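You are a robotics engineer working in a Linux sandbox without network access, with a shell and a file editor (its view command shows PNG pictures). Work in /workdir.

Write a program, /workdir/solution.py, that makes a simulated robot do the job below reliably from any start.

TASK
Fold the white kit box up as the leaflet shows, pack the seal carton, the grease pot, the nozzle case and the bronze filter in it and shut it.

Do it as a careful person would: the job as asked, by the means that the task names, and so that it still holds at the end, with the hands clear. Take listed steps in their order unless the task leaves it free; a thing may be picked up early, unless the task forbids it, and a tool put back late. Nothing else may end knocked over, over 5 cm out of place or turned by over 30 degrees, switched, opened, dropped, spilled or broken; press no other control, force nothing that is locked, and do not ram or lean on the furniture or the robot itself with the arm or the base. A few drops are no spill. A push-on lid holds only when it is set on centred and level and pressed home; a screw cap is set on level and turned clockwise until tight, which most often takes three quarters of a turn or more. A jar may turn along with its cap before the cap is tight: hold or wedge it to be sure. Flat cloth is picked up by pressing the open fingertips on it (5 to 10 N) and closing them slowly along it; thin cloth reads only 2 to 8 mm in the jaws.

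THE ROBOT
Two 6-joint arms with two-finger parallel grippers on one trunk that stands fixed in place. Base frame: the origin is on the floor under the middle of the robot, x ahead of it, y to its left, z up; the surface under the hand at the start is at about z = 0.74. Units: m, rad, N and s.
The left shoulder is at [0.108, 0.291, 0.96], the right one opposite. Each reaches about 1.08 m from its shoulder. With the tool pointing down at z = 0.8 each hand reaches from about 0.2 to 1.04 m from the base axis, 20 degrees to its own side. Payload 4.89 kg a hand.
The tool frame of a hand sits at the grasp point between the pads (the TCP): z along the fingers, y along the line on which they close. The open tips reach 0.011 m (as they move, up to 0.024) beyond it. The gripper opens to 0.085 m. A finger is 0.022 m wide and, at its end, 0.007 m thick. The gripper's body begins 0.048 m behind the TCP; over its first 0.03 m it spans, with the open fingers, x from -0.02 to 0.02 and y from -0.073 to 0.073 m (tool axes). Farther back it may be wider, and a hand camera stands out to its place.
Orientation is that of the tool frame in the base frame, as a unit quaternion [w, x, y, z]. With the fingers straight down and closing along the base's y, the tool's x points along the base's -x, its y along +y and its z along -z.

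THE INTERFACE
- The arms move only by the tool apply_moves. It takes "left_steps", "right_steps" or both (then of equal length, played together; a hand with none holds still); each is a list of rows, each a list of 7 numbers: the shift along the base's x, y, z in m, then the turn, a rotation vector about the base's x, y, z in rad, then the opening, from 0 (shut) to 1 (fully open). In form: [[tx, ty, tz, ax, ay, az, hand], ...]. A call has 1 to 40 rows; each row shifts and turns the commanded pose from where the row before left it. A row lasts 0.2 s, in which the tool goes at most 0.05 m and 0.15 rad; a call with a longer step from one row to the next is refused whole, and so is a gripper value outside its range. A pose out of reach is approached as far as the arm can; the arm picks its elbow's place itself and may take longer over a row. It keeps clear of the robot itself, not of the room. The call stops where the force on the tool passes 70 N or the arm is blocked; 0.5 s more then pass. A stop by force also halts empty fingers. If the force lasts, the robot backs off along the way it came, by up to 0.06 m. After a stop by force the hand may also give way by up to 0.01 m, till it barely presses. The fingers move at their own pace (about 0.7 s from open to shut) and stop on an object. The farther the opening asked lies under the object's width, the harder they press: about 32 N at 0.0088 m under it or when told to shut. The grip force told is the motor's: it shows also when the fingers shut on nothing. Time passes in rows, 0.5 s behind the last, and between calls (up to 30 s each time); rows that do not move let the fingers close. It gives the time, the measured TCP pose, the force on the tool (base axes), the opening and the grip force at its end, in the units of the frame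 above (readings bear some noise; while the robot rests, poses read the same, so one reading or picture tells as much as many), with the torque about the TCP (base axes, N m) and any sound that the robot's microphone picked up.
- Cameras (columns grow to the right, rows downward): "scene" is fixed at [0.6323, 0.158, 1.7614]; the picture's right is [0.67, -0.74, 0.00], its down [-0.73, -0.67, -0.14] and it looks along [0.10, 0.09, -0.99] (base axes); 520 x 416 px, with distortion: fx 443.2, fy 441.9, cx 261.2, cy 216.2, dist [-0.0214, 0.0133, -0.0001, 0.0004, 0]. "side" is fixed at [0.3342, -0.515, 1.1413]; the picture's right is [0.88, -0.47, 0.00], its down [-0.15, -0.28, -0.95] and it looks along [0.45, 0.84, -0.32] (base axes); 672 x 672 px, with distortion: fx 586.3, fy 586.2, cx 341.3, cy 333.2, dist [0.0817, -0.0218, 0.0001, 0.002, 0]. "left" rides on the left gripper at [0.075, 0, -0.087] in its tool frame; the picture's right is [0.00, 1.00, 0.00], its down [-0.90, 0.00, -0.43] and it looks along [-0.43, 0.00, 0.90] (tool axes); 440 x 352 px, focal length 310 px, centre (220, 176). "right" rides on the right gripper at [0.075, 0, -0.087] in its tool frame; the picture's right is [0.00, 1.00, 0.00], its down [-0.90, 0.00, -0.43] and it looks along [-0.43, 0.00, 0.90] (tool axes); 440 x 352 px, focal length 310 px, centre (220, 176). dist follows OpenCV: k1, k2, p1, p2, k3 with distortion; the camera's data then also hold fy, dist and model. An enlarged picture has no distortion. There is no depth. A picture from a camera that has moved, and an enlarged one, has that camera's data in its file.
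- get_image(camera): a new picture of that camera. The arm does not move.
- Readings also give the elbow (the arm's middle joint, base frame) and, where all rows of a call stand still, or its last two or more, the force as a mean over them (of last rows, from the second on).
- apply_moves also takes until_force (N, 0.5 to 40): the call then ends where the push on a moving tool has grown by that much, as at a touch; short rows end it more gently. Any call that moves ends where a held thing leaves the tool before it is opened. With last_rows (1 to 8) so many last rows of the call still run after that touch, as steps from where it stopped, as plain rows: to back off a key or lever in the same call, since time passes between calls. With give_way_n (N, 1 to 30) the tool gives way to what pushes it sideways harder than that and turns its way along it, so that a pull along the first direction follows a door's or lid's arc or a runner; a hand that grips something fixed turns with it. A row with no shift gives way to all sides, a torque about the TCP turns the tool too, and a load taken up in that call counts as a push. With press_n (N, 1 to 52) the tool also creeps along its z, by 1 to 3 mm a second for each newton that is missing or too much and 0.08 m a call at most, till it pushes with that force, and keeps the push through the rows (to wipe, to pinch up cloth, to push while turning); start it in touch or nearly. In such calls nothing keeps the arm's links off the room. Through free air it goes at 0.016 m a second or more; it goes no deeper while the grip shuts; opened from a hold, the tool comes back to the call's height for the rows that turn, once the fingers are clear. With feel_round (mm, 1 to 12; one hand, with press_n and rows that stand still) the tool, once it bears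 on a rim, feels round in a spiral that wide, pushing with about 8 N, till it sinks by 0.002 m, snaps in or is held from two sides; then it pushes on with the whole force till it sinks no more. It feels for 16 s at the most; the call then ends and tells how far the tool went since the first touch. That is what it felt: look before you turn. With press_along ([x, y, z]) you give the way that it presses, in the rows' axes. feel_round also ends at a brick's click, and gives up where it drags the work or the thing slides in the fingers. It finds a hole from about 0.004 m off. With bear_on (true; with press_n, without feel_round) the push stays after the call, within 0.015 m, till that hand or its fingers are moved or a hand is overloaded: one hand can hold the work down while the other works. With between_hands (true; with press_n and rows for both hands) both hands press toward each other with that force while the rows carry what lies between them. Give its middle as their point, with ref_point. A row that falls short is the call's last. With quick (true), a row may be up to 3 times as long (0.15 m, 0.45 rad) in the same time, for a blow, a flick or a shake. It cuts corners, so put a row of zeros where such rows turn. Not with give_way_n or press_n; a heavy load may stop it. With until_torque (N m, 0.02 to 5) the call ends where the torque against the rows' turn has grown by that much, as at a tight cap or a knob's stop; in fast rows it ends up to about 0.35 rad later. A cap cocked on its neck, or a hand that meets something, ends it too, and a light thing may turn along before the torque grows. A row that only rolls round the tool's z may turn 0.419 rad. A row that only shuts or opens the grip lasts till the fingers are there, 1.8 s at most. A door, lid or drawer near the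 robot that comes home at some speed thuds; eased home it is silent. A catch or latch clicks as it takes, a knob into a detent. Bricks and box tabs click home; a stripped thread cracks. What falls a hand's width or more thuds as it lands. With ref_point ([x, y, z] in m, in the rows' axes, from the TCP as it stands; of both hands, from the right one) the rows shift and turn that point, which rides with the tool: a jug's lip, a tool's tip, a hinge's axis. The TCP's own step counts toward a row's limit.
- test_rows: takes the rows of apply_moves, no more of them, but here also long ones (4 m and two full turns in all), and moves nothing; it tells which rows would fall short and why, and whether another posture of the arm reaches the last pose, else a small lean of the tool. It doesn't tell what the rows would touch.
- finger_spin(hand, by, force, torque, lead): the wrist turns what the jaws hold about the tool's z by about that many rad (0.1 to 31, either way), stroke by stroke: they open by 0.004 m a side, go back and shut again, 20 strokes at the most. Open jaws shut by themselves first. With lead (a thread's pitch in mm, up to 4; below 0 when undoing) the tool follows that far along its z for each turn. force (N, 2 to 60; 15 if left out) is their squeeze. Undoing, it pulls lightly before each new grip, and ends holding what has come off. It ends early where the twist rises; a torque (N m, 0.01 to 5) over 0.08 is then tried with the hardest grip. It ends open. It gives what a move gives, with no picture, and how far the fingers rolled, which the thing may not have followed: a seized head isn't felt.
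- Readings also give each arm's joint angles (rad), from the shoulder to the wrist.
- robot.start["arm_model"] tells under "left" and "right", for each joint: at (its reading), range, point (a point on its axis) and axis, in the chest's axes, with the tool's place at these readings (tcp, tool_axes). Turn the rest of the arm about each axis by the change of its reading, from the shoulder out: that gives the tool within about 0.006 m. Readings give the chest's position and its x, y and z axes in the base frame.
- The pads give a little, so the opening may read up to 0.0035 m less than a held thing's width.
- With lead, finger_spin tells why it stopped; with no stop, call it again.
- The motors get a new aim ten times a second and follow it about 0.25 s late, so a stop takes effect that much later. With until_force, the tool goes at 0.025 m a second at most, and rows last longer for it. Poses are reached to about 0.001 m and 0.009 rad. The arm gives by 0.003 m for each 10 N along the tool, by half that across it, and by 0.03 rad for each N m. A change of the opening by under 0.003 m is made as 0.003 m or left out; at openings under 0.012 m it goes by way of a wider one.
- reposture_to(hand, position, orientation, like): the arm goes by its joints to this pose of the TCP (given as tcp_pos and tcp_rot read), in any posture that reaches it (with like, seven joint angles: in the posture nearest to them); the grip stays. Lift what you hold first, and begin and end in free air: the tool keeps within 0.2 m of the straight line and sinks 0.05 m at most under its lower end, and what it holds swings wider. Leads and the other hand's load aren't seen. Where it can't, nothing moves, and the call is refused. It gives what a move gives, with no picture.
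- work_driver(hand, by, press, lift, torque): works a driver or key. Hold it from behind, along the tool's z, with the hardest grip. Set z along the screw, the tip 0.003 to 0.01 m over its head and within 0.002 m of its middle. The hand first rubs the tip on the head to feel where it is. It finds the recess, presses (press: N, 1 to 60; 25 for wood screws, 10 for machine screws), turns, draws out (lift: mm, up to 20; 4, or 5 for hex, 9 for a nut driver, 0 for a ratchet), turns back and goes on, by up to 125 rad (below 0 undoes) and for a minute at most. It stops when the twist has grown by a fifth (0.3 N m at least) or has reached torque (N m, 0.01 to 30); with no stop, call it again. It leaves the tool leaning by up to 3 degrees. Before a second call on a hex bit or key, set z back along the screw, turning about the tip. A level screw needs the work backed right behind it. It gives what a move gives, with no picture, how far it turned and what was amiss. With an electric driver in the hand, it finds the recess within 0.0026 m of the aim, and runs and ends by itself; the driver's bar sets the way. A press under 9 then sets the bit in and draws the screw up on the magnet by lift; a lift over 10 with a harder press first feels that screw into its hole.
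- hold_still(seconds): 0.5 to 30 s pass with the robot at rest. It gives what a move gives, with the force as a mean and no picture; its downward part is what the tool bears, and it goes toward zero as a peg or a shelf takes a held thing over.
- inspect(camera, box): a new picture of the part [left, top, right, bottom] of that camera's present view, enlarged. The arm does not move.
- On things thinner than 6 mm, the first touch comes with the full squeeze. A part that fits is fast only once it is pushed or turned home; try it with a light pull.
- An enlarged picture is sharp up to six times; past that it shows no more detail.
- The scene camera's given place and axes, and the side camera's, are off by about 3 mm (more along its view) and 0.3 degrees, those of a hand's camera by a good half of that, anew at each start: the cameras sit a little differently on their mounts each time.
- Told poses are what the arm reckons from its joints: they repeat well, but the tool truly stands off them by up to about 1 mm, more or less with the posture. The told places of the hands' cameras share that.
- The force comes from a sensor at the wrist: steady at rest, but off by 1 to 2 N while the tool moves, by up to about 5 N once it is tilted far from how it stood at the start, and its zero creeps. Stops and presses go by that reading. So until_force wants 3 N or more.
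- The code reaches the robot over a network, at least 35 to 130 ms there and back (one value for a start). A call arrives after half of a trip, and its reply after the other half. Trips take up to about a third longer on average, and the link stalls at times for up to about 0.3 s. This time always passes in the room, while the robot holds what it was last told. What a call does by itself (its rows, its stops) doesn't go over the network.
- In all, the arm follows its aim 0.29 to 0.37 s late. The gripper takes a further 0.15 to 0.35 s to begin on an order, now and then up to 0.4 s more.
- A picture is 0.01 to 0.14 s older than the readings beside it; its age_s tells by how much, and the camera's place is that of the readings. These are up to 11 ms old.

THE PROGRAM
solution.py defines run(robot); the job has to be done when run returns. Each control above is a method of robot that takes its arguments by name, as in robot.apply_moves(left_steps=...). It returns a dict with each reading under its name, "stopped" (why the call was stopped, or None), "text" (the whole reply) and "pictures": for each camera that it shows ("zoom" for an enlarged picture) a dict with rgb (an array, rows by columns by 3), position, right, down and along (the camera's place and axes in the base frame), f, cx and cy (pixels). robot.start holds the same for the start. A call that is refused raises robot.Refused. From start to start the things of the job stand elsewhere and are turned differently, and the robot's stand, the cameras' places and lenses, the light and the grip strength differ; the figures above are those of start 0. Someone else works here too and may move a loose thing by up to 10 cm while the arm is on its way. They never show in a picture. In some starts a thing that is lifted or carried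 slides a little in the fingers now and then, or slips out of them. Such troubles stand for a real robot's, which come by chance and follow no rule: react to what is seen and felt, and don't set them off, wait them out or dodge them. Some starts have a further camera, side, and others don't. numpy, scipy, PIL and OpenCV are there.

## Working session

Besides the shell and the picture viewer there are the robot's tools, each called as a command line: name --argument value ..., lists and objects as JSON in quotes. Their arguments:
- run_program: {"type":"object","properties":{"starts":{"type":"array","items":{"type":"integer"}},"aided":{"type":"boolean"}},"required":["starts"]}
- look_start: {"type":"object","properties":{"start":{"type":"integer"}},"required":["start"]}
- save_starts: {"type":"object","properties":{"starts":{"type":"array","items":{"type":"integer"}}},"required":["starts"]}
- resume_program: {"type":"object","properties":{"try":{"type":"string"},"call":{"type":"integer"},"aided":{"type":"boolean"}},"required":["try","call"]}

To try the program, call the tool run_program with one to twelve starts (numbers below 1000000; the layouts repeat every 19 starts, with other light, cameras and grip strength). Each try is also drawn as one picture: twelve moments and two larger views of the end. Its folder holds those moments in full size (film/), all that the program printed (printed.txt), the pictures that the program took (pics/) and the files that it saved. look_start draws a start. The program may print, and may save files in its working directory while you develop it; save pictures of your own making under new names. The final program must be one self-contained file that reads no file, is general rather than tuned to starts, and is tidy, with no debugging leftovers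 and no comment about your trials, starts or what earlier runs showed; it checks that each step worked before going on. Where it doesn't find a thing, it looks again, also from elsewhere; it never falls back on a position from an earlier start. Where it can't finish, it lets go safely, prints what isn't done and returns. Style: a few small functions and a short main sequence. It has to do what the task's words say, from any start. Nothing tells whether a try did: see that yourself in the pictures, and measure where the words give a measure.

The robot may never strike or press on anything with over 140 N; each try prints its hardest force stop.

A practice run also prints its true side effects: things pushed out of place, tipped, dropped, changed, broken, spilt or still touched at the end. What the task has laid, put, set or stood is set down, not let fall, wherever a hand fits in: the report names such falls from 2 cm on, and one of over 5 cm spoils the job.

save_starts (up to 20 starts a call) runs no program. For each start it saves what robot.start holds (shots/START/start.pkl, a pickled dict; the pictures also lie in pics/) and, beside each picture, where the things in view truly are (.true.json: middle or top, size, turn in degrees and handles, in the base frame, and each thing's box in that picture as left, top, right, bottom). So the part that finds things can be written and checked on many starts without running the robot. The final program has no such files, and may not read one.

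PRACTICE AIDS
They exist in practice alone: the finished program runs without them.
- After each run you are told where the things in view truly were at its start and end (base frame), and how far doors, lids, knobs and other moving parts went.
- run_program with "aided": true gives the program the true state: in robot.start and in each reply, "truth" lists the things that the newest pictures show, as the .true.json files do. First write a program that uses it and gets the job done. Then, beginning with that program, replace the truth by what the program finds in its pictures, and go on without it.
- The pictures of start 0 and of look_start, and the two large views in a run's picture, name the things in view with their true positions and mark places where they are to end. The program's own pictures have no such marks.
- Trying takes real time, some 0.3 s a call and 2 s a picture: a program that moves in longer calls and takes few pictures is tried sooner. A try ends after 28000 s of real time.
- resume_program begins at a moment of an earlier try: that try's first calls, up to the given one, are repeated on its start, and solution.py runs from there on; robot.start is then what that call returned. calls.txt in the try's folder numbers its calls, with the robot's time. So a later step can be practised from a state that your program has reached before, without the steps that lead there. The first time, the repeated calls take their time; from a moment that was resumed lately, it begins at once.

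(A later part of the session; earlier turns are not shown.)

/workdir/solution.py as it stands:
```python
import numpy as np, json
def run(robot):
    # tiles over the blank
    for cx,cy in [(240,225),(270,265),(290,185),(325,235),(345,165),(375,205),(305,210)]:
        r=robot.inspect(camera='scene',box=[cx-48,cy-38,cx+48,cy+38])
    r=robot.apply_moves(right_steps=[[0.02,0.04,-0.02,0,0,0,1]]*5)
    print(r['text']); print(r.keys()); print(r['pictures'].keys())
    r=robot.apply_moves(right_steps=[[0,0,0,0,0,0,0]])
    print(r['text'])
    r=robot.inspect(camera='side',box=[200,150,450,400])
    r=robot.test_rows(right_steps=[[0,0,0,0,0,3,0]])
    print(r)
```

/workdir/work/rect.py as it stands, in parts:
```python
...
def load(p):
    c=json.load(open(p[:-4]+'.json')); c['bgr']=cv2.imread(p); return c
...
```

View /workdir/work/a.png

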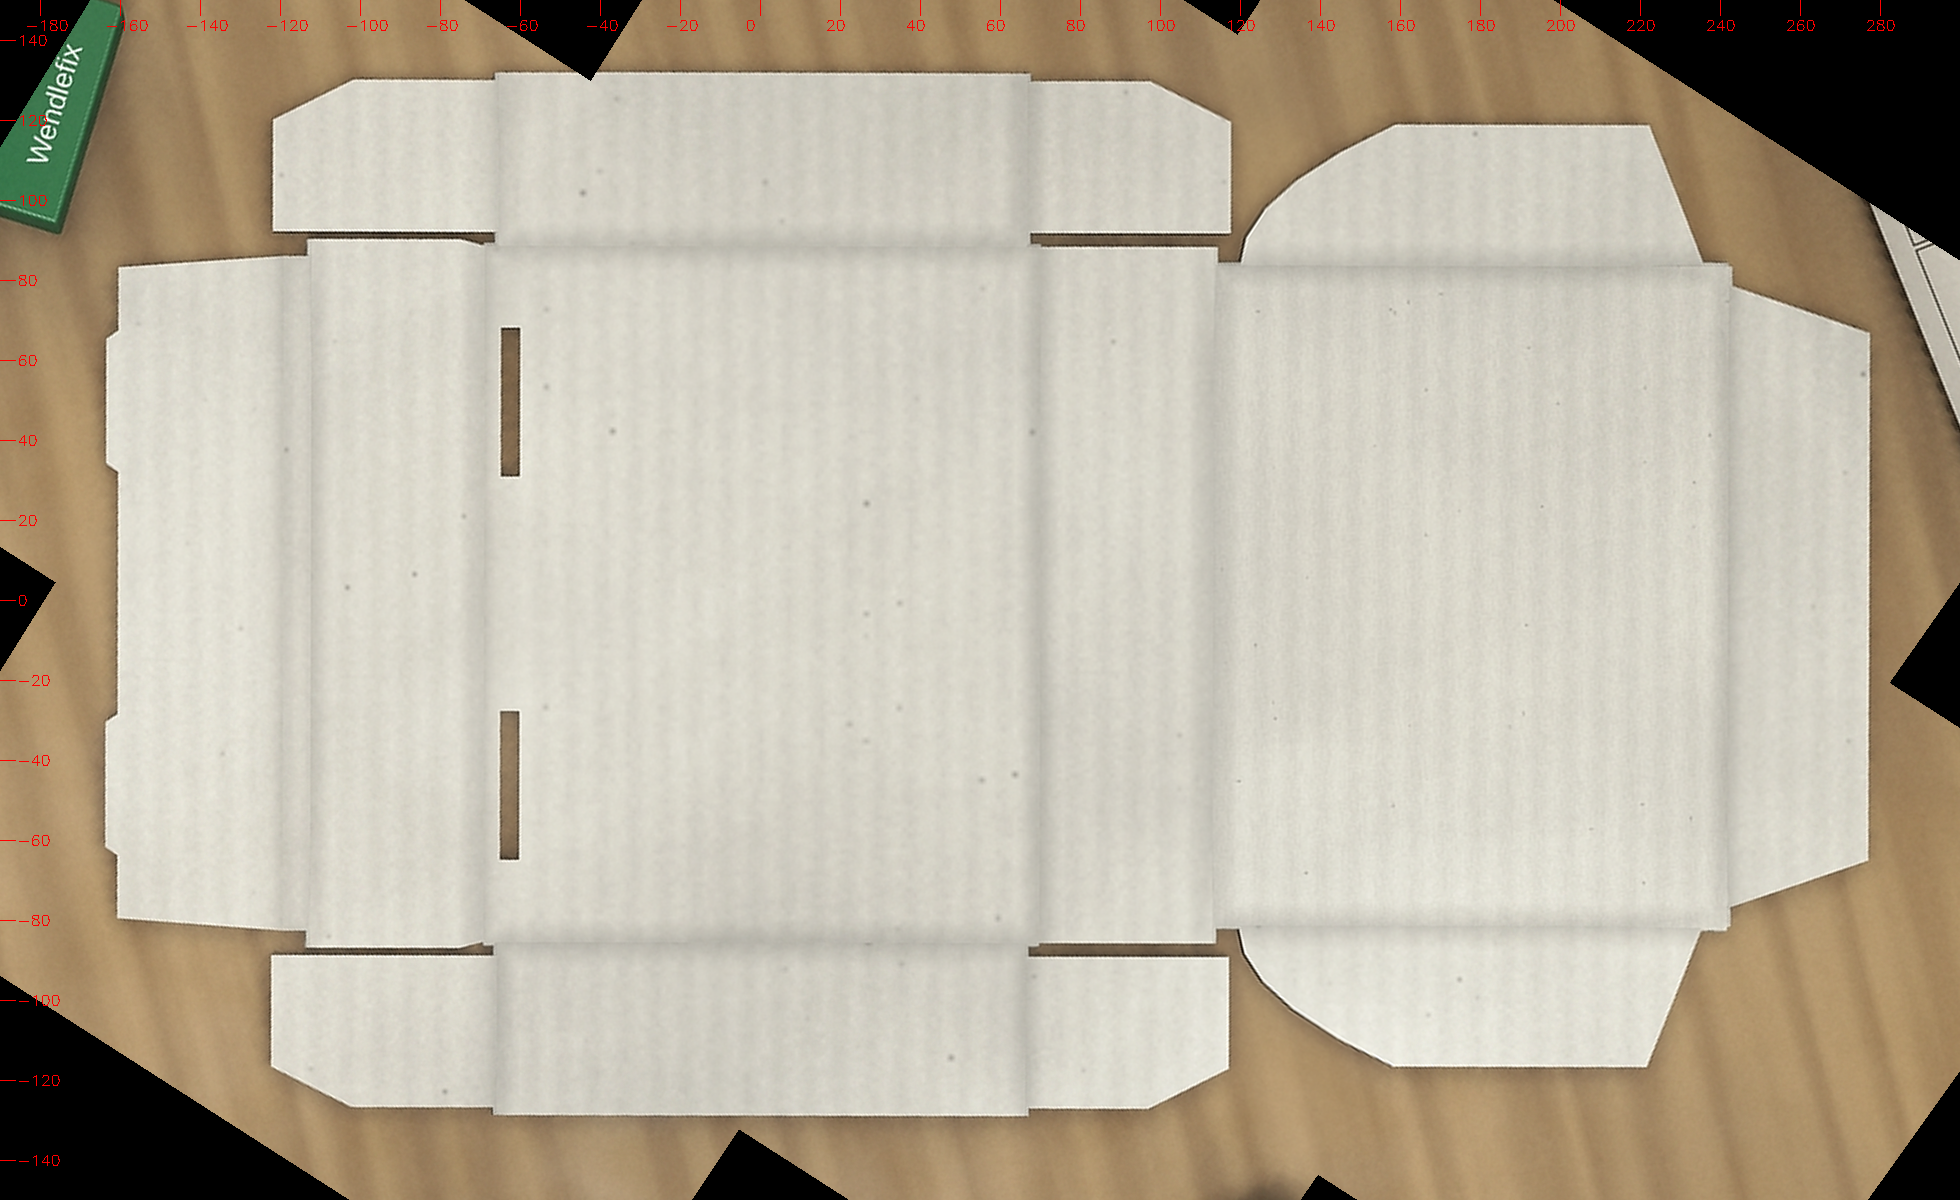

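```bash
cd /workdir; cat > work/dev.py <<'E'
import numpy as np, json
from scipy.spatial.transform import Rotation as Rot
MM=0.001
def quat2R(q): return Rot.from_quat([q[1],q[2],q[3],q[0]])
def rv(axis,deg): return Rot.from_rotvec(np.asarray(axis,float)*np.radians(deg))
DOWN=quat2R([0,0,1,0])
SHORT={'left front ear':'LFE','right front ear':'RFE','left back ear':'LBE','right back ear':'RBE','left side':'LS','right side':'RS','front wall':'FW','wall top':'WT','inner wall':'IW','back wall':'BW'}
class Dev:
    def __init__(s,robot):
        s.robot=robot; s.r=robot.start; s.cmd={}; s.T={}; s.n=0
        s.note(s.r)
        for h in ('left','right'):
            s.sync(h); s.cmd[h][2]=min(1,s.r[h+'_finger_gap']/0.085)
        s.table=0.74
        s.frame()
    def note(s,r):
        s.seen=[]
        for t in r.get('truth',[]): s.T[t['name']]=t; s.seen.append(t['name'])
    def frame(s):
        t=s.T['white kit box']; s.O=np.array([t['centre'][0],t['centre'][1],s.table]); s.B=rv([0,0,1],t['yaw']+90)
    def W(s,x,y,z): return s.O+s.B.apply(np.array([x,y,z])*MM)
    def L(s,p): return s.B.inv().apply(np.asarray(p)-s.O)/MM
    def meas(s,h): return np.array(s.r[h+'_tcp_pos']),quat2R(s.r[h+'_tcp_rot'])
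    def sync(s,h):
        p,R=s.meas(h); s.cmd[h]=[p,R,s.cmd[h][2] if h in s.cmd else 1]
    def ori(s,cam,lean=0,leandir=None):
        """camera side toward box-frame heading cam (deg); body leans toward leandir"""
        if leandir is None: leandir=cam
        a=np.radians(leandir)
        return s.B*rv([-np.sin(a),np.cos(a),0],lean)*rv([0,0,1],cam-180)*DOWN
    @staticmethod
    def reach(o):
        return np.interp(o,[0,.25,.5,.75,1],[.024,.0235,.0212,.0171,.011])
    def tip(s,x,y,z,R,o):
        return (s.W(x,y,z)-R.apply([0,0,s.reach(o)]),R,o)
    def rows(s,h,path,counts):
        p,R,o=s.cmd[h]; out=[]
        for (p1,R1,o1),n in zip(path,counts):
            d=(p1-p)/n; w=(R1*R.inv()).as_rotvec()/n
            for i in range(n): out.append([*map(float,d),*map(float,w),float(o1)])
            p,R,o=p1,R1,o1
        return out
    def go(s,step=0.04,turn=0.14,tag='',quiet=False,**kw):
        paths={h:kw.pop(h) for h in ('left','right') if h in kw}
        paths={h:(v if isinstance(v,list) else [v]) for h,v in paths.items()}
        counts=None
        for h,path in paths.items():
            p,R,_=s.cmd[h]; c=[]
            for p1,R1,_ in path:
                c.append(max(1,int(np.ceil(max(np.linalg.norm(p1-p)/step,(R1*R.inv()).magnitude()/turn)-1e-6)))); p,R=p1,R1
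            counts=c if counts is None else np.maximum(counts,c)
        rows={h:s.rows(h,path,counts) for h,path in paths.items()}
        for i in range(0,sum(counts),40):
            s.r=s.robot.apply_moves(**{h+'_steps':r[i:i+40] for h,r in rows.items()},**kw); s.note(s.r); s.n+=1
            if s.r['stopped']: break
        for h,path in paths.items():
            s.cmd[h]=list(path[-1])
            if s.r['stopped'] or 'press_n' in kw: s.sync(h)
        if not quiet: s.log(tag,paths)
        return s.r
    def shift(s,h,x,y,z,o=None):
        p,R,o0=s.cmd[h]; return (p+s.B.apply(np.array([x,y,z])*MM),R,o0 if o is None else o)
    def angles(s):
        return ' '.join('%s=%.0f'%(SHORT.get(n[14:],n[14:]),s.T[n]['now']) for n in s.seen if 'now' in s.T[n] and abs(s.T[n]['now'])>0.6)
    def log(s,tag,hands=('left','right')):
        t=s.T['white kit box']; out='%6.1f %s'%(s.r.get('time_s',0),tag)
        for h in hands:
            p,R=s.meas(h); g=s.r[h+'_finger_gap']; tp=s.L(p+R.apply([0,0,s.reach(g/.085)])); F=s.B.inv().apply(s.r[h+'_ft_force'])
            e=s.B.inv().apply(s.cmd[h][0]-p)/MM
            out+=' | %s (%.1f %.1f %.1f) e(%.1f %.1f %.1f) F(%.1f %.1f %.1f) g%.1f'%(h[0].upper(),*tp,*e,*F,g/MM)
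        b=s.L(t['centre'])
        out+=' | box(%.0f %.0f %.0f y%.0f t%.0f) %s'%(*b,t['yaw'],t['tilt'],s.angles())
        if s.r['stopped']: out+=' STOP:'+str(s.r['stopped'])[:90]
        ex=[l for l in s.r['text'].split('\n') if not l.startswith(('left_','right_','time_s','chest','left joints','right joints','stopped'))]
        print(out,*ex)
    def proj(s,cam,P):
        c=s.robot.start['pictures'][cam] if cam in s.robot.start['pictures'] else s.cams[cam]
        d=np.asarray(P)-c['position']; return np.array([c['f']*(d@c['right'])/(d@c['along'])+c['cx'],c['f']*(d@c['down'])/(d@c['along'])+c['cy']]),c['f']/(d@c['along'])
    def snap(s,cam='side',at=(0,0,30),half=0.16):
        if not hasattr(s,'cams'): s.cams={}
        if cam not in s.robot.start['pictures'] and cam not in s.cams: s.cams[cam]=s.robot.get_image(camera=cam)['pictures'][cam]
        q,k=s.proj(cam,s.W(*at)); w=half*k
        H,Wd=(672,672) if cam=='side' else (416,520)
        r=s.robot.inspect(camera=cam,box=[int(max(0,q[0]-w)),int(max(0,q[1]-w*H/Wd)),int(min(Wd,q[0]+w)),int(min(H,q[1]+w*H/Wd))]); s.note(r); s.n+=1
        print('       snap',s.n,cam,s.angles())
        return r
E
cat > work/e1.py <<'E'
def run(robot):
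    d=Dev(robot)
    RL=d.ori(90,15); RR=d.ori(-90,0)
    d.go(left=d.tip(0,30,120,RL,0.6),right=d.tip(0,-142,120,RR,0.0),tag='over')
    d.go(left=d.tip(0,30,15,RL,0.6),right=d.tip(0,-142,10,RR,0.0),tag='down')
    d.go(right=d.shift('right',0,0,-20),until_force=4,step=0.002,tag='touch')
    print(d.r['text'])
    d.go(right=[d.shift('right',0,0,0)]*2,tag='still')
    d.go(right=d.shift('right',0,0,-1),tag='-1')
    d.go(right=[d.shift('right',0,0,0)]*2,tag='still')
    d.go(right=d.shift('right',0,0,-1),tag='-1')
    d.go(right=[d.shift('right',0,0,0)]*2,tag='still')
    for i in range(4): d.go(right=d.shift('right',0,0,1),tag='+1')
    d.go(left=d.shift('left',0,0,-20),until_force=4,step=0.002,tag='touch')
    d.go(left=[d.shift('left',0,0,0)]*5,press_n=20,bear_on=True,tag='press')
    print(d.r['text'])
    d.snap('side')
    d.snap('scene',half=0.25)
    d.log('')
E
cat work/dev.py work/e1.py > solution.py
```

```text
(no output)
```

run_program --starts '[0]' --aided true

```text
start 0: the program ran to its end; ended at 20 s after 16 calls; force stops 0; side effects: kit box is still touched; picture: runs/004_start0/film.png
truly, at the start (base frame, m): white kit box middle [0.767, 0.197, 0.741], turned -105.0 degrees; seal carton middle [0.62, 0.364, 0.749], turned 58.0 degrees; white kit box inside top [0.769, 0.197, 0.743], turned -105.0 degrees; grease pot middle [0.652, 0.436, 0.75], turned 3.0 degrees; nozzle case middle [0.678, 0.017, 0.749], turned -26.0 degrees; bronze filter middle [0.843, 0.004, 0.751], turned 7.0 degrees; blue flush bottle middle [0.603, -0.074, 0.782], turned 22.0 degrees; green primer bottle middle [0.603, -0.132, 0.777], turned 22.0 degrees; yellow oil bottle middle [0.603, -0.19, 0.779], turned 22.0 degrees; purple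 threadlocker bottle middle [0.603, -0.248, 0.775], turned 22.0 degrees; white kit box left front ear middle [0.706, 0.326, 0.741], turned to -0.0 degrees (shut 90.0, open 0.0); white kit box right front ear middle [0.649, 0.118, 0.741], turned to -0.0 degrees (shut 90.0, open 0.0); red sealant bottle middle [0.603, -0.306, 0.775], turned 22.0 degrees; black caddy middle [0.785, -0.19, 0.753], turned 0.0 degrees; white kit box inner wall middle [0.632, 0.234, 0.741], turned to 0.0 degrees (shut 90.0, open 0.0); white kit box right side middle [0.739, 0.093, 0.741], turned to 0.0 degrees (shut 90.0, open 0.0)
truly, at the end (base frame, m): white kit box middle [0.767, 0.197, 0.741], turned -105.0 degrees; seal carton middle [0.62, 0.364, 0.749], turned 58.0 degrees; white kit box inside top [0.769, 0.197, 0.743], turned -105.0 degrees; grease pot middle [0.652, 0.436, 0.75], turned 3.0 degrees; nozzle case middle [0.678, 0.017, 0.749], turned -26.0 degrees; bronze filter middle [0.843, 0.004, 0.751], turned 7.0 degrees; white kit box right side middle [0.739, 0.093, 0.741], turned to 0.0 degrees (shut 90.0, open 0.0); white kit box left side middle [0.796, 0.302, 0.741], turned to 0.0 degrees (shut 90.0, open 0.0); white kit box back wall middle [0.855, 0.174, 0.741], turned to 0.0 degrees (shut 90.0, open 0.0); white kit box right back ear middle [0.826, 0.07, 0.741], turned to 0.0 degrees (shut 90.0, open 0.0); white kit box front wall middle [0.68, 0.221, 0.741], turned to 0.0 degrees (shut 90.0, open 0.0); white kit box right front ear middle [0.649, 0.118, 0.742], turned to -0.0 degrees (shut 90.0, open 0.0); white kit box left back ear middle [0.882, 0.278, 0.741], turned to 0.0 degrees (shut 90.0, open 0.0); white kit box left front ear middle [0.706, 0.326, 0.742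], turned to 0.0 degrees (shut 90.0, open 0.0); white kit box wall top middle [0.656, 0.228, 0.742], turned to 0.0 degrees (shut 90.0, open 0.0); white kit box inner wall middle [0.632, 0.234, 0.742], turned to -0.0 degrees (shut 90.0, open 0.0)
truly, parts that move: white kit box left front ear turns from 90 (shut) to 0 (open) degrees: -0 at the start, -0 to -0 on the way, 0 at the end; white kit box right front ear turns from 90 (shut) to 0 (open) degrees: -0 at the start, -0 to -0 on the way, -0 at the end; white kit box inner wall turns from 90 (shut) to 0 (open) degrees: 0 at the start, 0 to 0 on the way, -0 at the end; white kit box right side turns from 90 (shut) to 0 (open) degrees: 0 at the start, 0 to 0 on the way, 0 at the end; white kit box left side turns from 90 (shut) to 0 (open) degrees: 0 at the start, 0 to 0 on the way, 0 at the end; white kit box front wall turns from 90 (shut) to 0 (open) degrees: -0 at the start, -0 to -0 on the way, 0 at the end; white kit box back wall turns from 90 (shut) to 0 (open) degrees: -0 at the start, -0 to -0 on the way, 0 at the end; white kit box right back ear turns from 90 (shut) to 0 (open) degrees: 0 at the start, 0 to 0 on the way, 0 at the end
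0.0001, -0.0001, 0.96]
chest axes: [[1.0, 0.0, 0.0], [0.0, 1.0, 0.0], [0.0, 0.0, 1.0]]
stopped in row 8 (right hand): the force on the tool changed by as much as was asked; the commanded pose now lies on the row's line, as far along as the tool got
   8.2 still | R (-0.3 -142.0 -0.3) e(-0.1 -0.0 0.0) F(-0.3 -0.2 -0.5) g0.0 | box(0 0 1 y-105 t0) 
   9.1 -1 | R (-0.3 -142.0 -0.3) e(-0.1 -0.0 -1.0) F(-0.4 -0.9 1.8) g0.0 | box(0 0 1 y-105 t0) 
  10.3 still | R (-0.3 -142.0 -0.3) e(-0.1 -0.0 -1.0) F(-0.5 -0.6 2.2) g0.0 | box(0 0 1 y-105 t0) 
  11.2 -1 | R (-0.3 -142.0 -0.3) e(-0.1 -0.0 -2.0) F(-0.6 -0.6 4.1) g0.0 | box(0 0 1 y-105 t0) 
  12.3 still | R (-0.3 -142.0 -0.3) e(-0.1 -0.0 -2.0) F(-0.9 -0.5 4.0) g0.0 | box(0 0 1 y-105 t0) 
  13.2 +1 | R (-0.3 -142.0 -0.3) e(-0.1 -0.0 -1.0) F(-0.4 -0.3 2.2) g0.0 | box(0 0 1 y-105 t0) 
  14.2 +1 | R (-0.3 -142.0 -0.3) e(-0.1 -0.0 0.0) F(-0.3 0.1 0.2) g0.0 | box(0 0 1 y-105 t0) 
  15.1 +1 | R (-0.1 -142.1 0.7) e(-0.2 0.0 0.0) F(-0.1 -0.1 -0.7) g0.0 | box(0 0 1 y-105 t0) 
  16.0 +1 | R (-0.1 -142.2 1.8) e(-0.2 0.1 -0.1) F(0.1 1.1 -1.1) g0.0 | box(0 0 1 y-105 t0) 
  18.1 touch | L (0.1 29.6 6.6) e(0.0 0.0 0.0) F(0.0 -0.1 1.4) g51.2 | box(-0 1 1 y-105 t0)  STOP:stopped in row 8 (left hand): the force on the tool changed by as much as was asked; the c
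  19.8 press | L (0.9 29.7 6.1) e(0.0 0.0 0.0) F(-3.8 3.5 19.0) g53.1 | box(0 0 1 y-105 t0) 
time_s: 19.8
left_tcp_pos: [0.7769, 0.23, 0.7646]
left_tcp_rot: [0.075, 0.788, 0.603, -0.101]
left_ft_force: [-2.8, 4.4, 19.0]
left_mean force: [-2.16, 3.44, 15.24]
left_still pressing with: 20
left_ft_torque: [0.23, 0.24, -0.02]
left_finger_gap: 0.0531
left_grip_force: 5.3
left_joint angles: [-0.003, 0.852, 0.0, 1.361, 2.142, 1.328, -1.847]
left_elbow: [0.3801, 0.4141, 1.2399]
right_tcp_pos: [0.7299, 0.0596, 0.7662]
right_tcp_rot: [-0.002, -0.609, 0.793, 0.001]
right_ft_force: [0.0, 0.9, -0.9]
right_mean force: [0.06, 0.83, -0.95]
right_ft_torque: [-0.09, 0.02, -0.03]
right_finger_gap: 0.0
right_grip_force: 26.0
right_joint angles: [0.457, 1.021, 0.0, 1.007, 2.026, 1.569, -0.852]
right_elbow: [0.3819, -0.2539, 1.1819]
left joints allow a turn about the tool's z of: [1.222, -4.887]
chest position: [-0.0006, -0.0002, 0.96]
chest axes: [[1.0, 0.0, 0.0005], [0.0, 1.0, 0.0001], [-0.0005, -0.0001, 1.0]]
       snap 15 side 
       snap 16 scene 
  19.8  | L (0.9 29.7 6.1) e(0.0 0.0 0.0) F(-3.8 3.5 19.0) g53.1 | R (-0.4 -142.4 2.2) e(0.0 0.3 -0.5) F(-0.2 0.9 -0.9) g0.0 | box(0 0 1 y-105 t0)
```

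```bash
cd /workdir; R=$(ls -d runs/* | tail -1); echo $R; cat $R/printed.txt | cut -c1-260; ls $R/pics
```

```text
runs/004_start0
   3.7 over | L (0.2 29.8 120.6) e(-0.2 0.2 -0.6) F(0.0 0.3 0.0) g51.2 | R (-0.3 -142.1 120.4) e(0.2 0.1 -0.4) F(-0.4 -0.0 -0.6) g0.0 | box(0 0 1 y-105 t0) 
   5.0 down | L (0.4 29.8 15.7) e(-0.4 0.3 -0.7) F(0.5 0.0 0.2) g51.2 | R (-0.3 -142.2 11.0) e(0.2 0.2 -1.0) F(-0.9 1.0 -1.2) g0.0 | box(0 0 1 y-105 t0) 
   7.1 touch | R (-0.4 -142.1 -0.3) e(0.0 0.0 0.0) F(-0.2 -0.1 0.0) g0.0 | box(0 0 1 y-105 t0)  STOP:stopped in row 8 (right hand): the force on the tool changed by as much as was asked; the 
time_s: 7.1
left_tcp_pos: [0.7762, 0.2305, 0.7744]
left_tcp_rot: [0.079, 0.787, 0.604, -0.103]
left_ft_force: [0.2, -0.1, 0.4]
left_ft_torque: [0.04, 0.03, 0.04]
left_finger_gap: 0.0512
left_grip_force: 0.1
left_joint angles: [-0.007, 0.834, 0.0, 1.365, 2.129, 1.319, -1.848]
left_elbow: [0.375, 0.415, 1.246]
right_tcp_pos: [0.73, 0.0599, 0.7637]
right_tcp_rot: [-0.002, -0.609, 0.793, 0.001]
right_ft_force: [-0.2, -0.1, 0.0]
right_ft_torque: [0.05, 0.01, -0.06]
right_finger_gap: 0.0
right_grip_force: 25.9
right_joint angles: [0.457, 1.025, 0.0, 1.009, 2.028, 1.569, -0.852]
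right_elbow: [0.3832, -0.253, 1.1809]
right joints allow a turn about the tool's z of: [3.84, -2.094]
chest position: [-0.0001, -0.0001, 0.96]
chest axes: [[1.0, 0.0, 0.0], [0.0, 1.0, 0.0], [0.0, 0.0, 1.0]]
stopped in row 8 (right hand): the force on the tool changed by as much as was asked; the commanded pose now lies on the row's line, as far along as the tool got
   8.2 still | R (-0.3 -142.0 -0.3) e(-0.1 -0.0 0.0) F(-0.3 -0.2 -0.5) g0.0 | box(0 0 1 y-105 t0) 
   9.1 -1 | R (-0.3 -142.0 -0.3) e(-0.1 -0.0 -1.0) F(-0.4 -0.9 1.8) g0.0 | box(0 0 1 y-105 t0) 
  10.3 still | R (-0.3 -142.0 -0.3) e(-0.1 -0.0 -1.0) F(-0.5 -0.6 2.2) g0.0 | box(0 0 1 y-105 t0) 
  11.2 -1 | R (-0.3 -142.0 -0.3) e(-0.1 -0.0 -2.0) F(-0.6 -0.6 4.1) g0.0 | box(0 0 1 y-105 t0) 
  12.3 still | R (-0.3 -142.0 -0.3) e(-0.1 -0.0 -2.0) F(-0.9 -0.5 4.0) g0.0 | box(0 0 1 y-105 t0) 
  13.2 +1 | R (-0.3 -142.0 -0.3) e(-0.1 -0.0 -1.0) F(-0.4 -0.3 2.2) g0.0 | box(0 0 1 y-105 t0) 
  14.2 +1 | R (-0.3 -142.0 -0.3) e(-0.1 -0.0 0.0) F(-0.3 0.1 0.2) g0.0 | box(0 0 1 y-105 t0) 
  15.1 +1 | R (-0.1 -142.1 0.7) e(-0.2 0.0 0.0) F(-0.1 -0.1 -0.7) g0.0 | box(0 0 1 y-105 t0) 
  16.0 +1 | R (-0.1 -142.2 1.8) e(-0.2 0.1 -0.1) F(0.1 1.1 -1.1) g0.0 | box(0 0 1 y-105 t0) 
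  18.1 touch | L (0.1 29.6 6.6) e(0.0 0.0 0.0) F(0.0 -0.1 1.4) g51.2 | box(-0 1 1 y-105 t0)  STOP:stopped in row 8 (left hand): the force on the tool changed by as much as was asked; the c
  19.8 press | L (0.9 29.7 6.1) e(0.0 0.0 0.0) F(-3.8 3.5 19.0) g53.1 | box(0 0 1 y-105 t0) 
time_s: 19.8
left_tcp_pos: [0.7769, 0.23, 0.7646]
left_tcp_rot: [0.075, 0.788, 0.603, -0.101]
left_ft_force: [-2.8, 4.4, 19.0]
left_mean force: [-2.16, 3.44, 15.24]
left_still pressing with: 20
left_ft_torque: [0.23, 0.24, -0.02]
left_finger_gap: 0.0531
left_grip_force: 5.3
left_joint angles: [-0.003, 0.852, 0.0, 1.361, 2.142, 1.328, -1.847]
left_elbow: [0.3801, 0.4141, 1.2399]
right_tcp_pos: [0.7299, 0.0596, 0.7662]
right_tcp_rot: [-0.002, -0.609, 0.793, 0.001]
right_ft_force: [0.0, 0.9, -0.9]
right_mean force: [0.06, 0.83, -0.95]
right_ft_torque: [-0.09, 0.02, -0.03]
right_finger_gap: 0.0
right_grip_force: 26.0
right_joint angles: [0.457, 1.021, 0.0, 1.007, 2.026, 1.569, -0.852]
right_elbow: [0.3819, -0.2539, 1.1819]
left joints allow a turn about the tool's z of: [1.222, -4.887]
chest position: [-0.0006, -0.0002, 0.96]
chest axes: [[1.0, 0.0, 0.0005], [0.0, 1.0, 0.0001], [-0.0005, -0.0001, 1.0]]
       snap 15 side 
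       snap 16 scene 
  19.8  | L (0.9 29.7 6.1) e(0.0 0.0 0.0) F(-3.8 3.5 19.0) g53.1 | R (-0.4 -142.4 2.2) e(0.0 0.3 -0.5) F(-0.2 0.9 -0.9) g0.0 | box(0 0 1 y-105 t0) 
000_left.json
000_left.png
000_right.json
000_right.png
000_scene.json
000_scene.png
000_side.json
000_side.png
018_zoom.json
018_zoom.png
019_zoom.json
019_zoom.png
```

```bash
cd /workdir; python3 - <<'E'
s=open('work/dev.py').read()
s=s.replace("MM=0.001\n","MM=0.001\n_log=open('log.txt','w')\ndef print(*a):\n    _log.write(' '.join(map(str,a))+'\\n'); _log.flush()\n")
s=s.replace("'right joints','stopped'))","'right joints','stopped','the call'))")
s=s.replace("str(s.r['stopped'])[:90]","str(s.r['stopped'])[11:70]")
open('work/dev.py','w').write(s)
E
cat > work/last.sh <<'E'
#!/bin/bash
R=$(ls -d /workdir/runs/* | tail -1); echo $R $(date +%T); cat $R/log.txt $R/*/log.txt 2>/dev/null| cut -c1-${1:-240}; python3 /workdir/work/sheet.py $R
E
chmod +x work/last.sh
cat > work/sheet.py <<'E'
import sys,glob,cv2,numpy as np,os
R=sys.argv[1]; fs=sorted(f for f in glob.glob(R+'/pics/*.png') if not os.path.basename(f).startswith('000'))
if len(sys.argv)>2: fs=fs[int(sys.argv[2]):int(sys.argv[3])]
fs=fs[-12:]
if fs:
    n=len(fs); cols=2 if n<=4 else 3 if n<=9 else 4; w=[0,0,600,500,420][cols]; h=int(w*.85)
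    ims=[]
    for f in fs:
        im=cv2.imread(f); k=w/im.shape[1]; im=cv2.resize(im,None,fx=k,fy=k,interpolation=cv2.INTER_AREA)
        o=np.zeros((h,w,3),np.uint8); t=max(0,(im.shape[0]-h)//2); c=im[t:t+h,:w]; o[:c.shape[0],:c.shape[1]]=c
        cv2.putText(o,os.path.basename(f)[:-4],(4,16),0,.55,(0,0,255),2); ims.append(o)
    while len(ims)%cols: ims.append(ims[0]*0)
    cv2.imwrite('/workdir/work/a.png',np.vstack([np.hstack(ims[i:i+cols]) for i in range(0,len(ims),cols)]))
E
cat > work/e1.py <<'E'
def run(robot):
    d=Dev(robot)
    RL=d.ori(90,15); RR=d.ori(-90,0)
    d.go(left=[d.tip(0,40,120,RL,0.6),d.tip(0,40,15,RL,0.6)],right=[d.tip(0,-142,120,RR,0.0),d.tip(0,-142,0.5,RR,0.0)],tag='down')
    d.go(left=d.shift('left',0,0,-20),until_force=4,step=0.005,tag='touch')
    d.go(left=[d.shift('left',0,0,0)]*5,press_n=20,bear_on=True,tag='press')
    d.go(right=d.shift('right',0,12,0),until_force=4,step=0.002,tag='touch')
    y0=d.L(d.cmd['right'][0])[1]
    def arc(a,lead=1.0):
        a=np.radians(a); return d.tip(0,y0+lead+43.8*(1-np.cos(a)),0.5+43.8*np.sin(a),RR,0)
    for a in (0,3,6,10,15,20,30,40):
        d.go(right=[arc(a)]*3,tag='arc%d'%a)
    d.snap('side')
    # hold the tip lower from here on
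    for y,z in [(-120,22),(-112,25),(-105,28),(-99,30)]:
        d.go(right=[d.tip(0,y,z,RR,0)]*3,tag='push')
    d.go(right=[d.tip(0,-130,z,RR,0)]*3,tag='back')
    d.snap('side')
    robot.hold_still(seconds=10); d.snap('scene',half=0.25)
    for y,z in [(-94,30),(-130,30),(-88,30),(-130,30),(-82,30),(-130,30),(-76,28),(-130,30),(-72,25),(-130,30)]:
        d.go(right=[d.tip(0,y,z,RR,0)]*3,tag='push',step=0.01)
    d.snap('side')
    d.r=robot.hold_still(seconds=20); d.note(d.r); d.log('wait')
E
cat work/dev.py work/e1.py > solution.py
```

```text
(no output)
```

run_program --starts '[0]' --aided true

```text
start 0: the program ran to its end; ended at 80 s after 33 calls; force stops 0; side effects: kit box is still touched; picture: runs/005_start0/film.png
truly, at the start (base frame, m): white kit box middle [0.767, 0.197, 0.741], turned -105.0 degrees; seal carton middle [0.62, 0.364, 0.749], turned 58.0 degrees; white kit box inside top [0.769, 0.197, 0.743], turned -105.0 degrees; grease pot middle [0.652, 0.436, 0.75], turned 3.0 degrees; nozzle case middle [0.678, 0.017, 0.749], turned -26.0 degrees; bronze filter middle [0.843, 0.004, 0.751], turned 7.0 degrees; blue flush bottle middle [0.603, -0.074, 0.782], turned 22.0 degrees; green primer bottle middle [0.603, -0.132, 0.777], turned 22.0 degrees; yellow oil bottle middle [0.603, -0.19, 0.779], turned 22.0 degrees; purple threadlocker bottle middle [0.603, -0.248, 0.775], turned 22.0 degrees; white kit box left front ear middle [0.706, 0.326, 0.741], turned to -0.0 degrees (shut 90.0, open 0.0); white kit box right front ear middle [0.649, 0.118, 0.741], turned to -0.0 degrees (shut 90.0, open 0.0); red sealant bottle middle [0.603, -0.306, 0.775], turned 22.0 degrees; black caddy middle [0.785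, -0.19, 0.753], turned 0.0 degrees; white kit box inner wall middle [0.632, 0.234, 0.741], turned to 0.0 degrees (shut 90.0, open 0.0); white kit box right side middle [0.739, 0.093, 0.741], turned to 0.0 degrees (shut 90.0, open 0.0)
truly, at the end (base frame, m): white kit box middle [0.767, 0.197, 0.741], turned -105.0 degrees; seal carton middle [0.62, 0.364, 0.749], turned 58.0 degrees; white kit box inside top [0.769, 0.196, 0.743], turned -105.0 degrees; grease pot middle [0.652, 0.436, 0.75], turned 3.0 degrees; nozzle case middle [0.678, 0.017, 0.749], turned -26.0 degrees; bronze filter middle [0.843, 0.004, 0.751], turned 7.0 degrees; white kit box right side middle [0.739, 0.093, 0.742], turned to 1.3 degrees (shut 90.0, open 0.0); white kit box left side middle [0.796, 0.301, 0.741], turned to 0.1 degrees (shut 90.0, open 0.0); white kit box back wall middle [0.855, 0.173, 0.741], turned to 0.1 degrees (shut 90.0, open 0.0); white kit box front wall middle [0.68, 0.221, 0.742], turned to 0.0 degrees (shut 90.0, open 0.0); white kit box right back ear middle [0.826, 0.069, 0.742], turned to 0.0 degrees (shut 90.0, open 0.0); white kit box right front ear middle [0.649, 0.117, 0.742], turned to -0.0 degrees (shut 90.0, open 0.0); white kit box left back ear middle [0.883, 0.277, 0.742], turned to 0.1 degrees (shut 90.0, open 0.0); white kit box left front ear middle [0.706, 0.326, 0.742], turned to 0.0 degrees (shut 90.0, open 0.0); white kit box wall top middle [0.656, 0.227, 0.742], turned to -0.0 degrees (shut 90.0, open 0.0); white kit box inner wall middle [0.632, 0.234, 0.742], turned to -0.0 degrees (shut 90.0, open 0.0)
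truly, parts that move: white kit box left front ear turns from 90 (shut) to 0 (open) degrees: -0 at the start, -0 to -0 on the way, 0 at the end; white kit box right front ear turns from 90 (shut) to 0 (open) degrees: -0 at the start, -0 to -0 on the way, -0 at the end; white kit box inner wall turns from 90 (shut) to 0 (open) degrees: 0 at the start, 0 to 0 on the way, -0 at the end; white kit box right side turns from 90 (shut) to 0 (open) degrees: 0 at the start, 0 to 1.6 on the way, 1.3 at the end; white kit box left side turns from 90 (shut) to 0 (open) degrees: 0 at the start, 0 to 0.1 on the way, 0.1 at the end; white kit box right back ear turns from 90 (shut) to 0 (open) degrees: 0 at the start, 0 to 0 on the way, 0 at the end; white kit box back wall turns from 90 (shut) to 0 (open) degrees: -0 at the start, -0 to 0.1 on the way, 0.1 at the end; white kit box front wall turns from 90 (shut) to 0 (open) degrees: -0 at the start, -0 to -0 on the way, 0 at the end
```

```bash
/workdir/work/last.sh
```

```text
/workdir/runs/005_start0 06:51:01
   4.2 down | L (0.4 40.2 16.2) e(-0.4 -0.2 -1.2) F(0.1 -0.2 0.0) g51.2 | R (0.5 -141.7 1.1) e(-0.6 -0.3 -0.6) F(0.5 0.2 -0.8) g0.0 | box(0 0 1 y-105 t0) 
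   5.5 touch | L (0.1 40.2 6.6) e(0.0 0.0 0.0) F(-0.2 0.1 1.6) g51.2 | box(0 0 1 y-105 t0)  STOP:row 4 (left hand): the force on the tool changed by as much
   7.3 press | L (1.0 40.1 5.9) e(0.0 0.0 0.0) F(-2.3 4.7 18.6) g53.1 | box(0 0 1 y-105 t0) 
   8.7 touch | R (-0.8 -140.3 0.9) e(0.0 0.0 0.0) F(-0.5 0.6 -1.2) g0.0 | box(0 0 1 y-105 t0)  STOP:row 4 (right hand): the force on the tool changed by as muc
  10.0 arc0 | R (0.7 -140.1 1.2) e(-0.7 1.0 -0.7) F(-1.2 -4.3 -0.1) g0.0 | box(0 0 1 y-105 t0) 
  11.3 arc3 | R (0.7 -140.3 3.3) e(-0.7 1.2 -0.5) F(-0.1 -3.6 -2.0) g0.0 | box(0 0 1 y-105 t0) RS=2
  12.7 arc6 | R (1.1 -138.6 5.8) e(-1.0 -0.2 -0.7) F(-0.3 0.2 -1.4) g0.0 | box(0 0 1 y-105 t0) RS=1
  14.0 arc10 | R (0.8 -138.5 8.6) e(-0.8 0.0 -0.5) F(-0.5 -0.2 -0.4) g0.0 | box(0 0 1 y-105 t0) RS=1
  15.3 arc15 | R (0.7 -137.6 12.3) e(-0.6 -0.0 -0.5) F(0.0 0.7 -1.0) g0.0 | box(0 0 1 y-105 t0) RS=1
  16.6 arc20 | R (0.2 -136.4 15.9) e(-0.2 -0.1 -0.4) F(0.2 0.6 -1.0) g0.0 | box(0 0 1 y-105 t0) RS=1
  18.0 arc30 | R (0.7 -133.3 22.5) e(-0.6 0.1 -0.1) F(-0.0 0.9 -1.7) g0.0 | box(0 0 1 y-105 t0) RS=1
  19.3 arc40 | R (0.9 -128.7 29.0) e(-0.9 -0.1 -0.3) F(-0.0 -0.2 -1.4) g0.0 | box(0 0 1 y-105 t0) RS=1
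       snap 13 side RS=1
  20.7 push | R (0.2 -119.9 21.9) e(-0.2 -0.1 0.1) F(0.4 0.7 -0.6) g0.0 | box(0 0 1 y-105 t0) RS=1
  22.0 push | R (0.3 -111.8 25.1) e(-0.3 -0.2 -0.1) F(-0.6 -0.3 -0.6) g0.0 | box(0 0 1 y-105 t0) RS=1
  23.3 push | R (0.0 -105.0 28.2) e(0.0 0.1 -0.2) F(-0.3 0.0 -1.9) g0.0 | box(0 0 1 y-105 t0) RS=1
  24.7 push | R (0.2 -98.5 30.1) e(-0.2 -0.5 -0.1) F(-0.2 -0.3 -0.6) g0.0 | box(0 0 1 y-105 t0) RS=1
  26.0 back | R (0.7 -129.6 30.4) e(-0.6 -0.2 -0.4) F(-0.3 1.1 -0.6) g0.0 | box(0 0 1 y-105 t0) RS=1
       snap 19 side RS=1
       snap 20 scene RS=1
  38.6 push | R (0.3 -93.6 30.7) e(-0.3 -0.3 -0.7) F(-0.5 -0.0 -0.3) g0.0 | box(0 0 1 y-105 t0) RS=1
  40.5 push | R (0.3 -129.7 30.4) e(-0.2 -0.1 -0.4) F(-0.4 1.2 0.0) g0.0 | box(0 0 1 y-105 t0) RS=1
  42.6 push | R (0.4 -87.8 30.5) e(-0.4 -0.1 -0.5) F(-0.0 0.1 -0.4) g0.0 | box(0 0 1 y-105 t0) RS=1
  44.8 push | R (0.2 -129.8 30.5) e(-0.1 -0.0 -0.5) F(0.4 -0.2 0.2) g0.0 | box(0 0 1 y-105 t0) RS=1
  47.8 push | R (1.3 -81.6 29.5) e(-1.2 -0.2 0.5) F(-0.5 0.3 -0.9) g0.0 | box(0 0 1 y-105 t0) RS=1
  50.0 push | R (1.3 -129.2 30.0) e(-1.2 -0.6 0.0) F(-0.8 1.1 -0.2) g0.0 | box(0 0 1 y-105 t0) RS=1
  52.3 push | R (1.1 -76.1 27.8) e(-1.1 0.2 0.2) F(-0.5 0.2 0.3) g0.0 | box(0 0 1 y-105 t0) RS=1
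  54.6 push | R (1.6 -129.2 30.1) e(-1.5 -0.7 -0.1) F(-0.1 1.1 -0.2) g0.0 | box(0 0 1 y-105 t0) RS=1
  56.9 push | R (1.4 -72.2 25.0) e(-1.4 0.3 0.0) F(-0.2 0.3 0.0) g0.0 | box(0 0 1 y-105 t0) RS=1
  59.3 push | R (0.8 -129.9 29.9) e(-0.8 0.0 0.1) F(1.0 0.6 -1.1) g0.0 | box(0 0 1 y-105 t0) RS=1
       snap 31 side RS=1
  79.9 wait | L (1.2 39.6 5.9) e(-0.1 0.5 0.1) F(-2.1 1.4 20.6) g53.1 | R (0.7 -129.9 29.8) e(-0.7 0.1 0.2) F(0.5 0.7 -1.1) g0.0 | box(0 0 1 y-105 t0) RS=1
```

View /workdir/work/a.png

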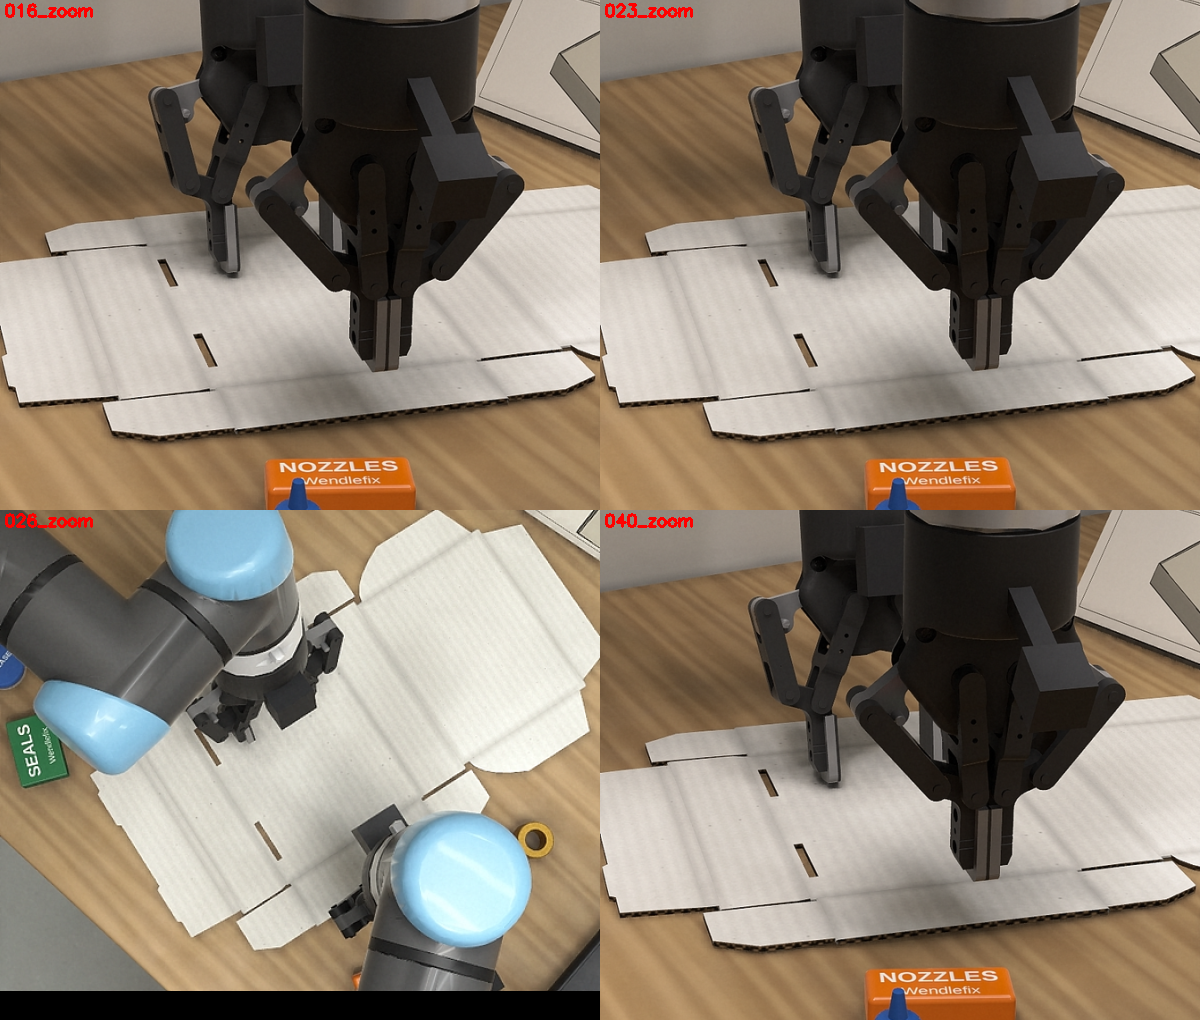

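```bash
cd /workdir; cat > work/e1.py <<'E'
def run(robot):
    d=Dev(robot)
    c=robot.start['pictures']['side']; a=c['along'].copy(); a[2]=0; a/=np.linalg.norm(a)
    p=c['position']+a*0.5; p[2]=1.06
    head=np.degrees(np.arctan2(a[1],a[0]))
    d.go(left=(np.array([0.45,0.65,1.1]),DOWN,1))
    out=[]
    for turn,os in ((head-90,(1,0)),(head,(1,.75,.5,.25,0))):
        R=rv([0,0,1],turn)*DOWN
        for o in os:
            d.go(right=(p,R,o)); d.go(right=[(p,R,o)]*5)
            for at,half in (((0,0,.075),.125),((0,0,0.005),0.065)):
                q,k=d.proj('side',p+at); w=half*k
                r=robot.inspect(camera='side',box=[int(q[0]-w),max(0,int(q[1]-w)),int(q[0]+w),int(q[1]+w)])
                out.append((r['pictures']['zoom'],d.meas('right')[0],d.meas('right')[1].as_matrix(),d.r['right_finger_gap']))
    import pickle; pickle.dump(out,open('hand.pkl','wb'))
E
cat work/dev.py work/e1.py > solution.py
```

```text
(no output)
```

run_program --starts '[0]' --aided true

```text
start 0: the program ran to its end; ended at 27 s after 29 calls; force stops 0; side effects: none; picture: runs/006_start0/film.png
truly, at the start (base frame, m): white kit box middle [0.767, 0.197, 0.741], turned -105.0 degrees; seal carton middle [0.62, 0.364, 0.749], turned 58.0 degrees; white kit box inside top [0.769, 0.197, 0.743], turned -105.0 degrees; grease pot middle [0.652, 0.436, 0.75], turned 3.0 degrees; nozzle case middle [0.678, 0.017, 0.749], turned -26.0 degrees; bronze filter middle [0.843, 0.004, 0.751], turned 7.0 degrees; blue flush bottle middle [0.603, -0.074, 0.782], turned 22.0 degrees; green primer bottle middle [0.603, -0.132, 0.777], turned 22.0 degrees; yellow oil bottle middle [0.603, -0.19, 0.779], turned 22.0 degrees; purple threadlocker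 bottle middle [0.603, -0.248, 0.775], turned 22.0 degrees; white kit box left front ear middle [0.706, 0.326, 0.741], turned to -0.0 degrees (shut 90.0, open 0.0); white kit box right front ear middle [0.649, 0.118, 0.741], turned to -0.0 degrees (shut 90.0, open 0.0); red sealant bottle middle [0.603, -0.306, 0.775], turned 22.0 degrees; black caddy middle [0.785, -0.19, 0.753], turned 0.0 degrees; white kit box inner wall middle [0.632, 0.234, 0.741], turned to 0.0 degrees (shut 90.0, open 0.0); white kit box right side middle [0.739, 0.093, 0.741], turned to 0.0 degrees (shut 90.0, open 0.0)
truly, at the end (base frame, m): white kit box middle [0.767, 0.197, 0.741], turned -105.0 degrees; seal carton middle [0.62, 0.364, 0.749], turned 58.0 degrees; white kit box inside top [0.769, 0.197, 0.743], turned -105.0 degrees; grease pot middle [0.652, 0.436, 0.75], turned 3.0 degrees; nozzle case middle [0.678, 0.017, 0.749], turned -26.0 degrees; bronze filter middle [0.843, 0.004, 0.751], turned 7.0 degrees; blue flush bottle middle [0.603, -0.074, 0.782], turned 22.0 degrees; green primer bottle middle [0.603, -0.132, 0.777], turned 22.0 degrees; yellow oil bottle middle [0.603, -0.19, 0.779], turned 22.0 degrees; purple threadlocker bottle middle [0.603, -0.248, 0.775], turned 22.0 degrees; red sealant bottle middle [0.603, -0.306, 0.775], turned 22.0 degrees; black caddy middle [0.785, -0.19, 0.753], turned 0.0 degrees; white kit box right front ear middle [0.649, 0.118, 0.741], turned to -0.0 degrees (shut 90.0, open 0.0); white kit box right side middle [0.739, 0.093, 0.741], turned to 0.0 degrees (shut 90.0, open 0.0); white kit box left front ear middle [0.706, 0.326, 0.741], turned to -0.0 degrees (shut 90.0, open 0.0); white kit box right back ear middle [0.826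, 0.07, 0.741], turned to 0.0 degrees (shut 90.0, open 0.0)
truly, parts that move: white kit box left front ear turns from 90 (shut) to 0 (open) degrees: -0 at the start, -0 to -0 on the way, -0 at the end; white kit box right front ear turns from 90 (shut) to 0 (open) degrees: -0 at the start, -0 to -0 on the way, -0 at the end; white kit box inner wall turns from 90 (shut) to 0 (open) degrees: 0 at the start, 0 to 0 on the way, 0 at the end; white kit box right side turns from 90 (shut) to 0 (open) degrees: 0 at the start, 0 to 0 on the way, 0 at the end; white kit box right back ear turns from 90 (shut) to 0 (open) degrees: 0 at the start, 0 to 0 on the way, 0 at the end
```

```bash
cd /workdir; R=$(ls -d runs/* | tail -1); find $R -name hand.pkl; cat > work/hand.py <<'E'
import pickle,sys,glob,numpy as np,cv2
sys.path.insert(0,'work'); from rect import proj
D=pickle.load(open(glob.glob('runs/006*/**/hand.pkl',recursive=True)[0],'rb'))
def view(i,ax,lo,hi,z0,z1,res,off=0,grid=0.01):
    c,p,R,g=D[i]
    U,Z=np.meshgrid(np.arange(lo,hi,res),np.arange(z0,z1,res))
    P=p+U[...,None]*R[:,ax]+Z[...,None]*R[:,2]+off*R[:,1-ax]
    q=proj(c,P).astype(np.float32)
    im=cv2.remap(c['rgb'][...,::-1].copy(),q[...,0]-.5,q[...,1]-.5,cv2.INTER_CUBIC)
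    im=(255*(im/255.)**.6).astype(np.uint8)
    for x in np.arange(np.ceil(lo/grid)*grid,hi,grid):
        X=int(round((x-lo)/res)); im[::3,X:X+1]=(0,0,255); 
        if round(x/grid)%2==0: cv2.putText(im,'%d'%round(x*1000),(X-10,12),0,0.4,(255,0,0))
    for z in np.arange(np.ceil(z0/grid)*grid,z1,grid):
        X=int(round((z-z0)/res)); im[X:X+1,::3]=(0,0,255); cv2.putText(im,'%d'%round(z*1000),(0,X),0,0.4,(255,0,0))
    cv2.putText(im,'g%.1f'%(g*1000),(40,40),0,0.6,(0,255,0),2)
    return im
cv2.imwrite('work/a.png',np.hstack([view(2,0,-.08,.115,-.19,.035,.0003),view(4,1,-.08,.08,-.19,.035,.0003),view(12,1,-.08,.08,-.19,.035,.0003)]))
cv2.imwrite('work/b.png',np.vstack([np.hstack([view(3,0,-.03,.03,-.03,.03,.000125,0,.005),view(5,1,0.01,.07,-.03,.03,.000125,0,.005),view(7,1,0.0,.06,-.03,.03,.000125,0,.005)]),np.hstack([view(9,1,-.01,.05,-.03,.03,.000125,0,.005),view(11,1,-.02,.04,-.03,.03,.000125,0,.005),view(13,1,-.03,.03,-.03,.03,.000125,0,.005)])[:, :1440]]) if 0 else np.vstack([np.hstack([v[:480,:480] for v in row]) for row in [[view(3,0,-.03,.03,-.03,.03,.000125,0,.005),view(5,1,0.01,.07,-.03,.03,.000125,0,.005),view(7,1,0.0,.06,-.03,.03,.000125,0,.005)],[view(9,1,-.01,.05,-.03,.03,.000125,0,.005),view(11,1,-.02,.04,-.03,.03,.000125,0,.005),view(13,1,-.03,.03,-.03,.03,.000125,0,.005)]]]))
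E
python3 work/hand.py
```

```text
runs/006_start0/hand.pkl
```

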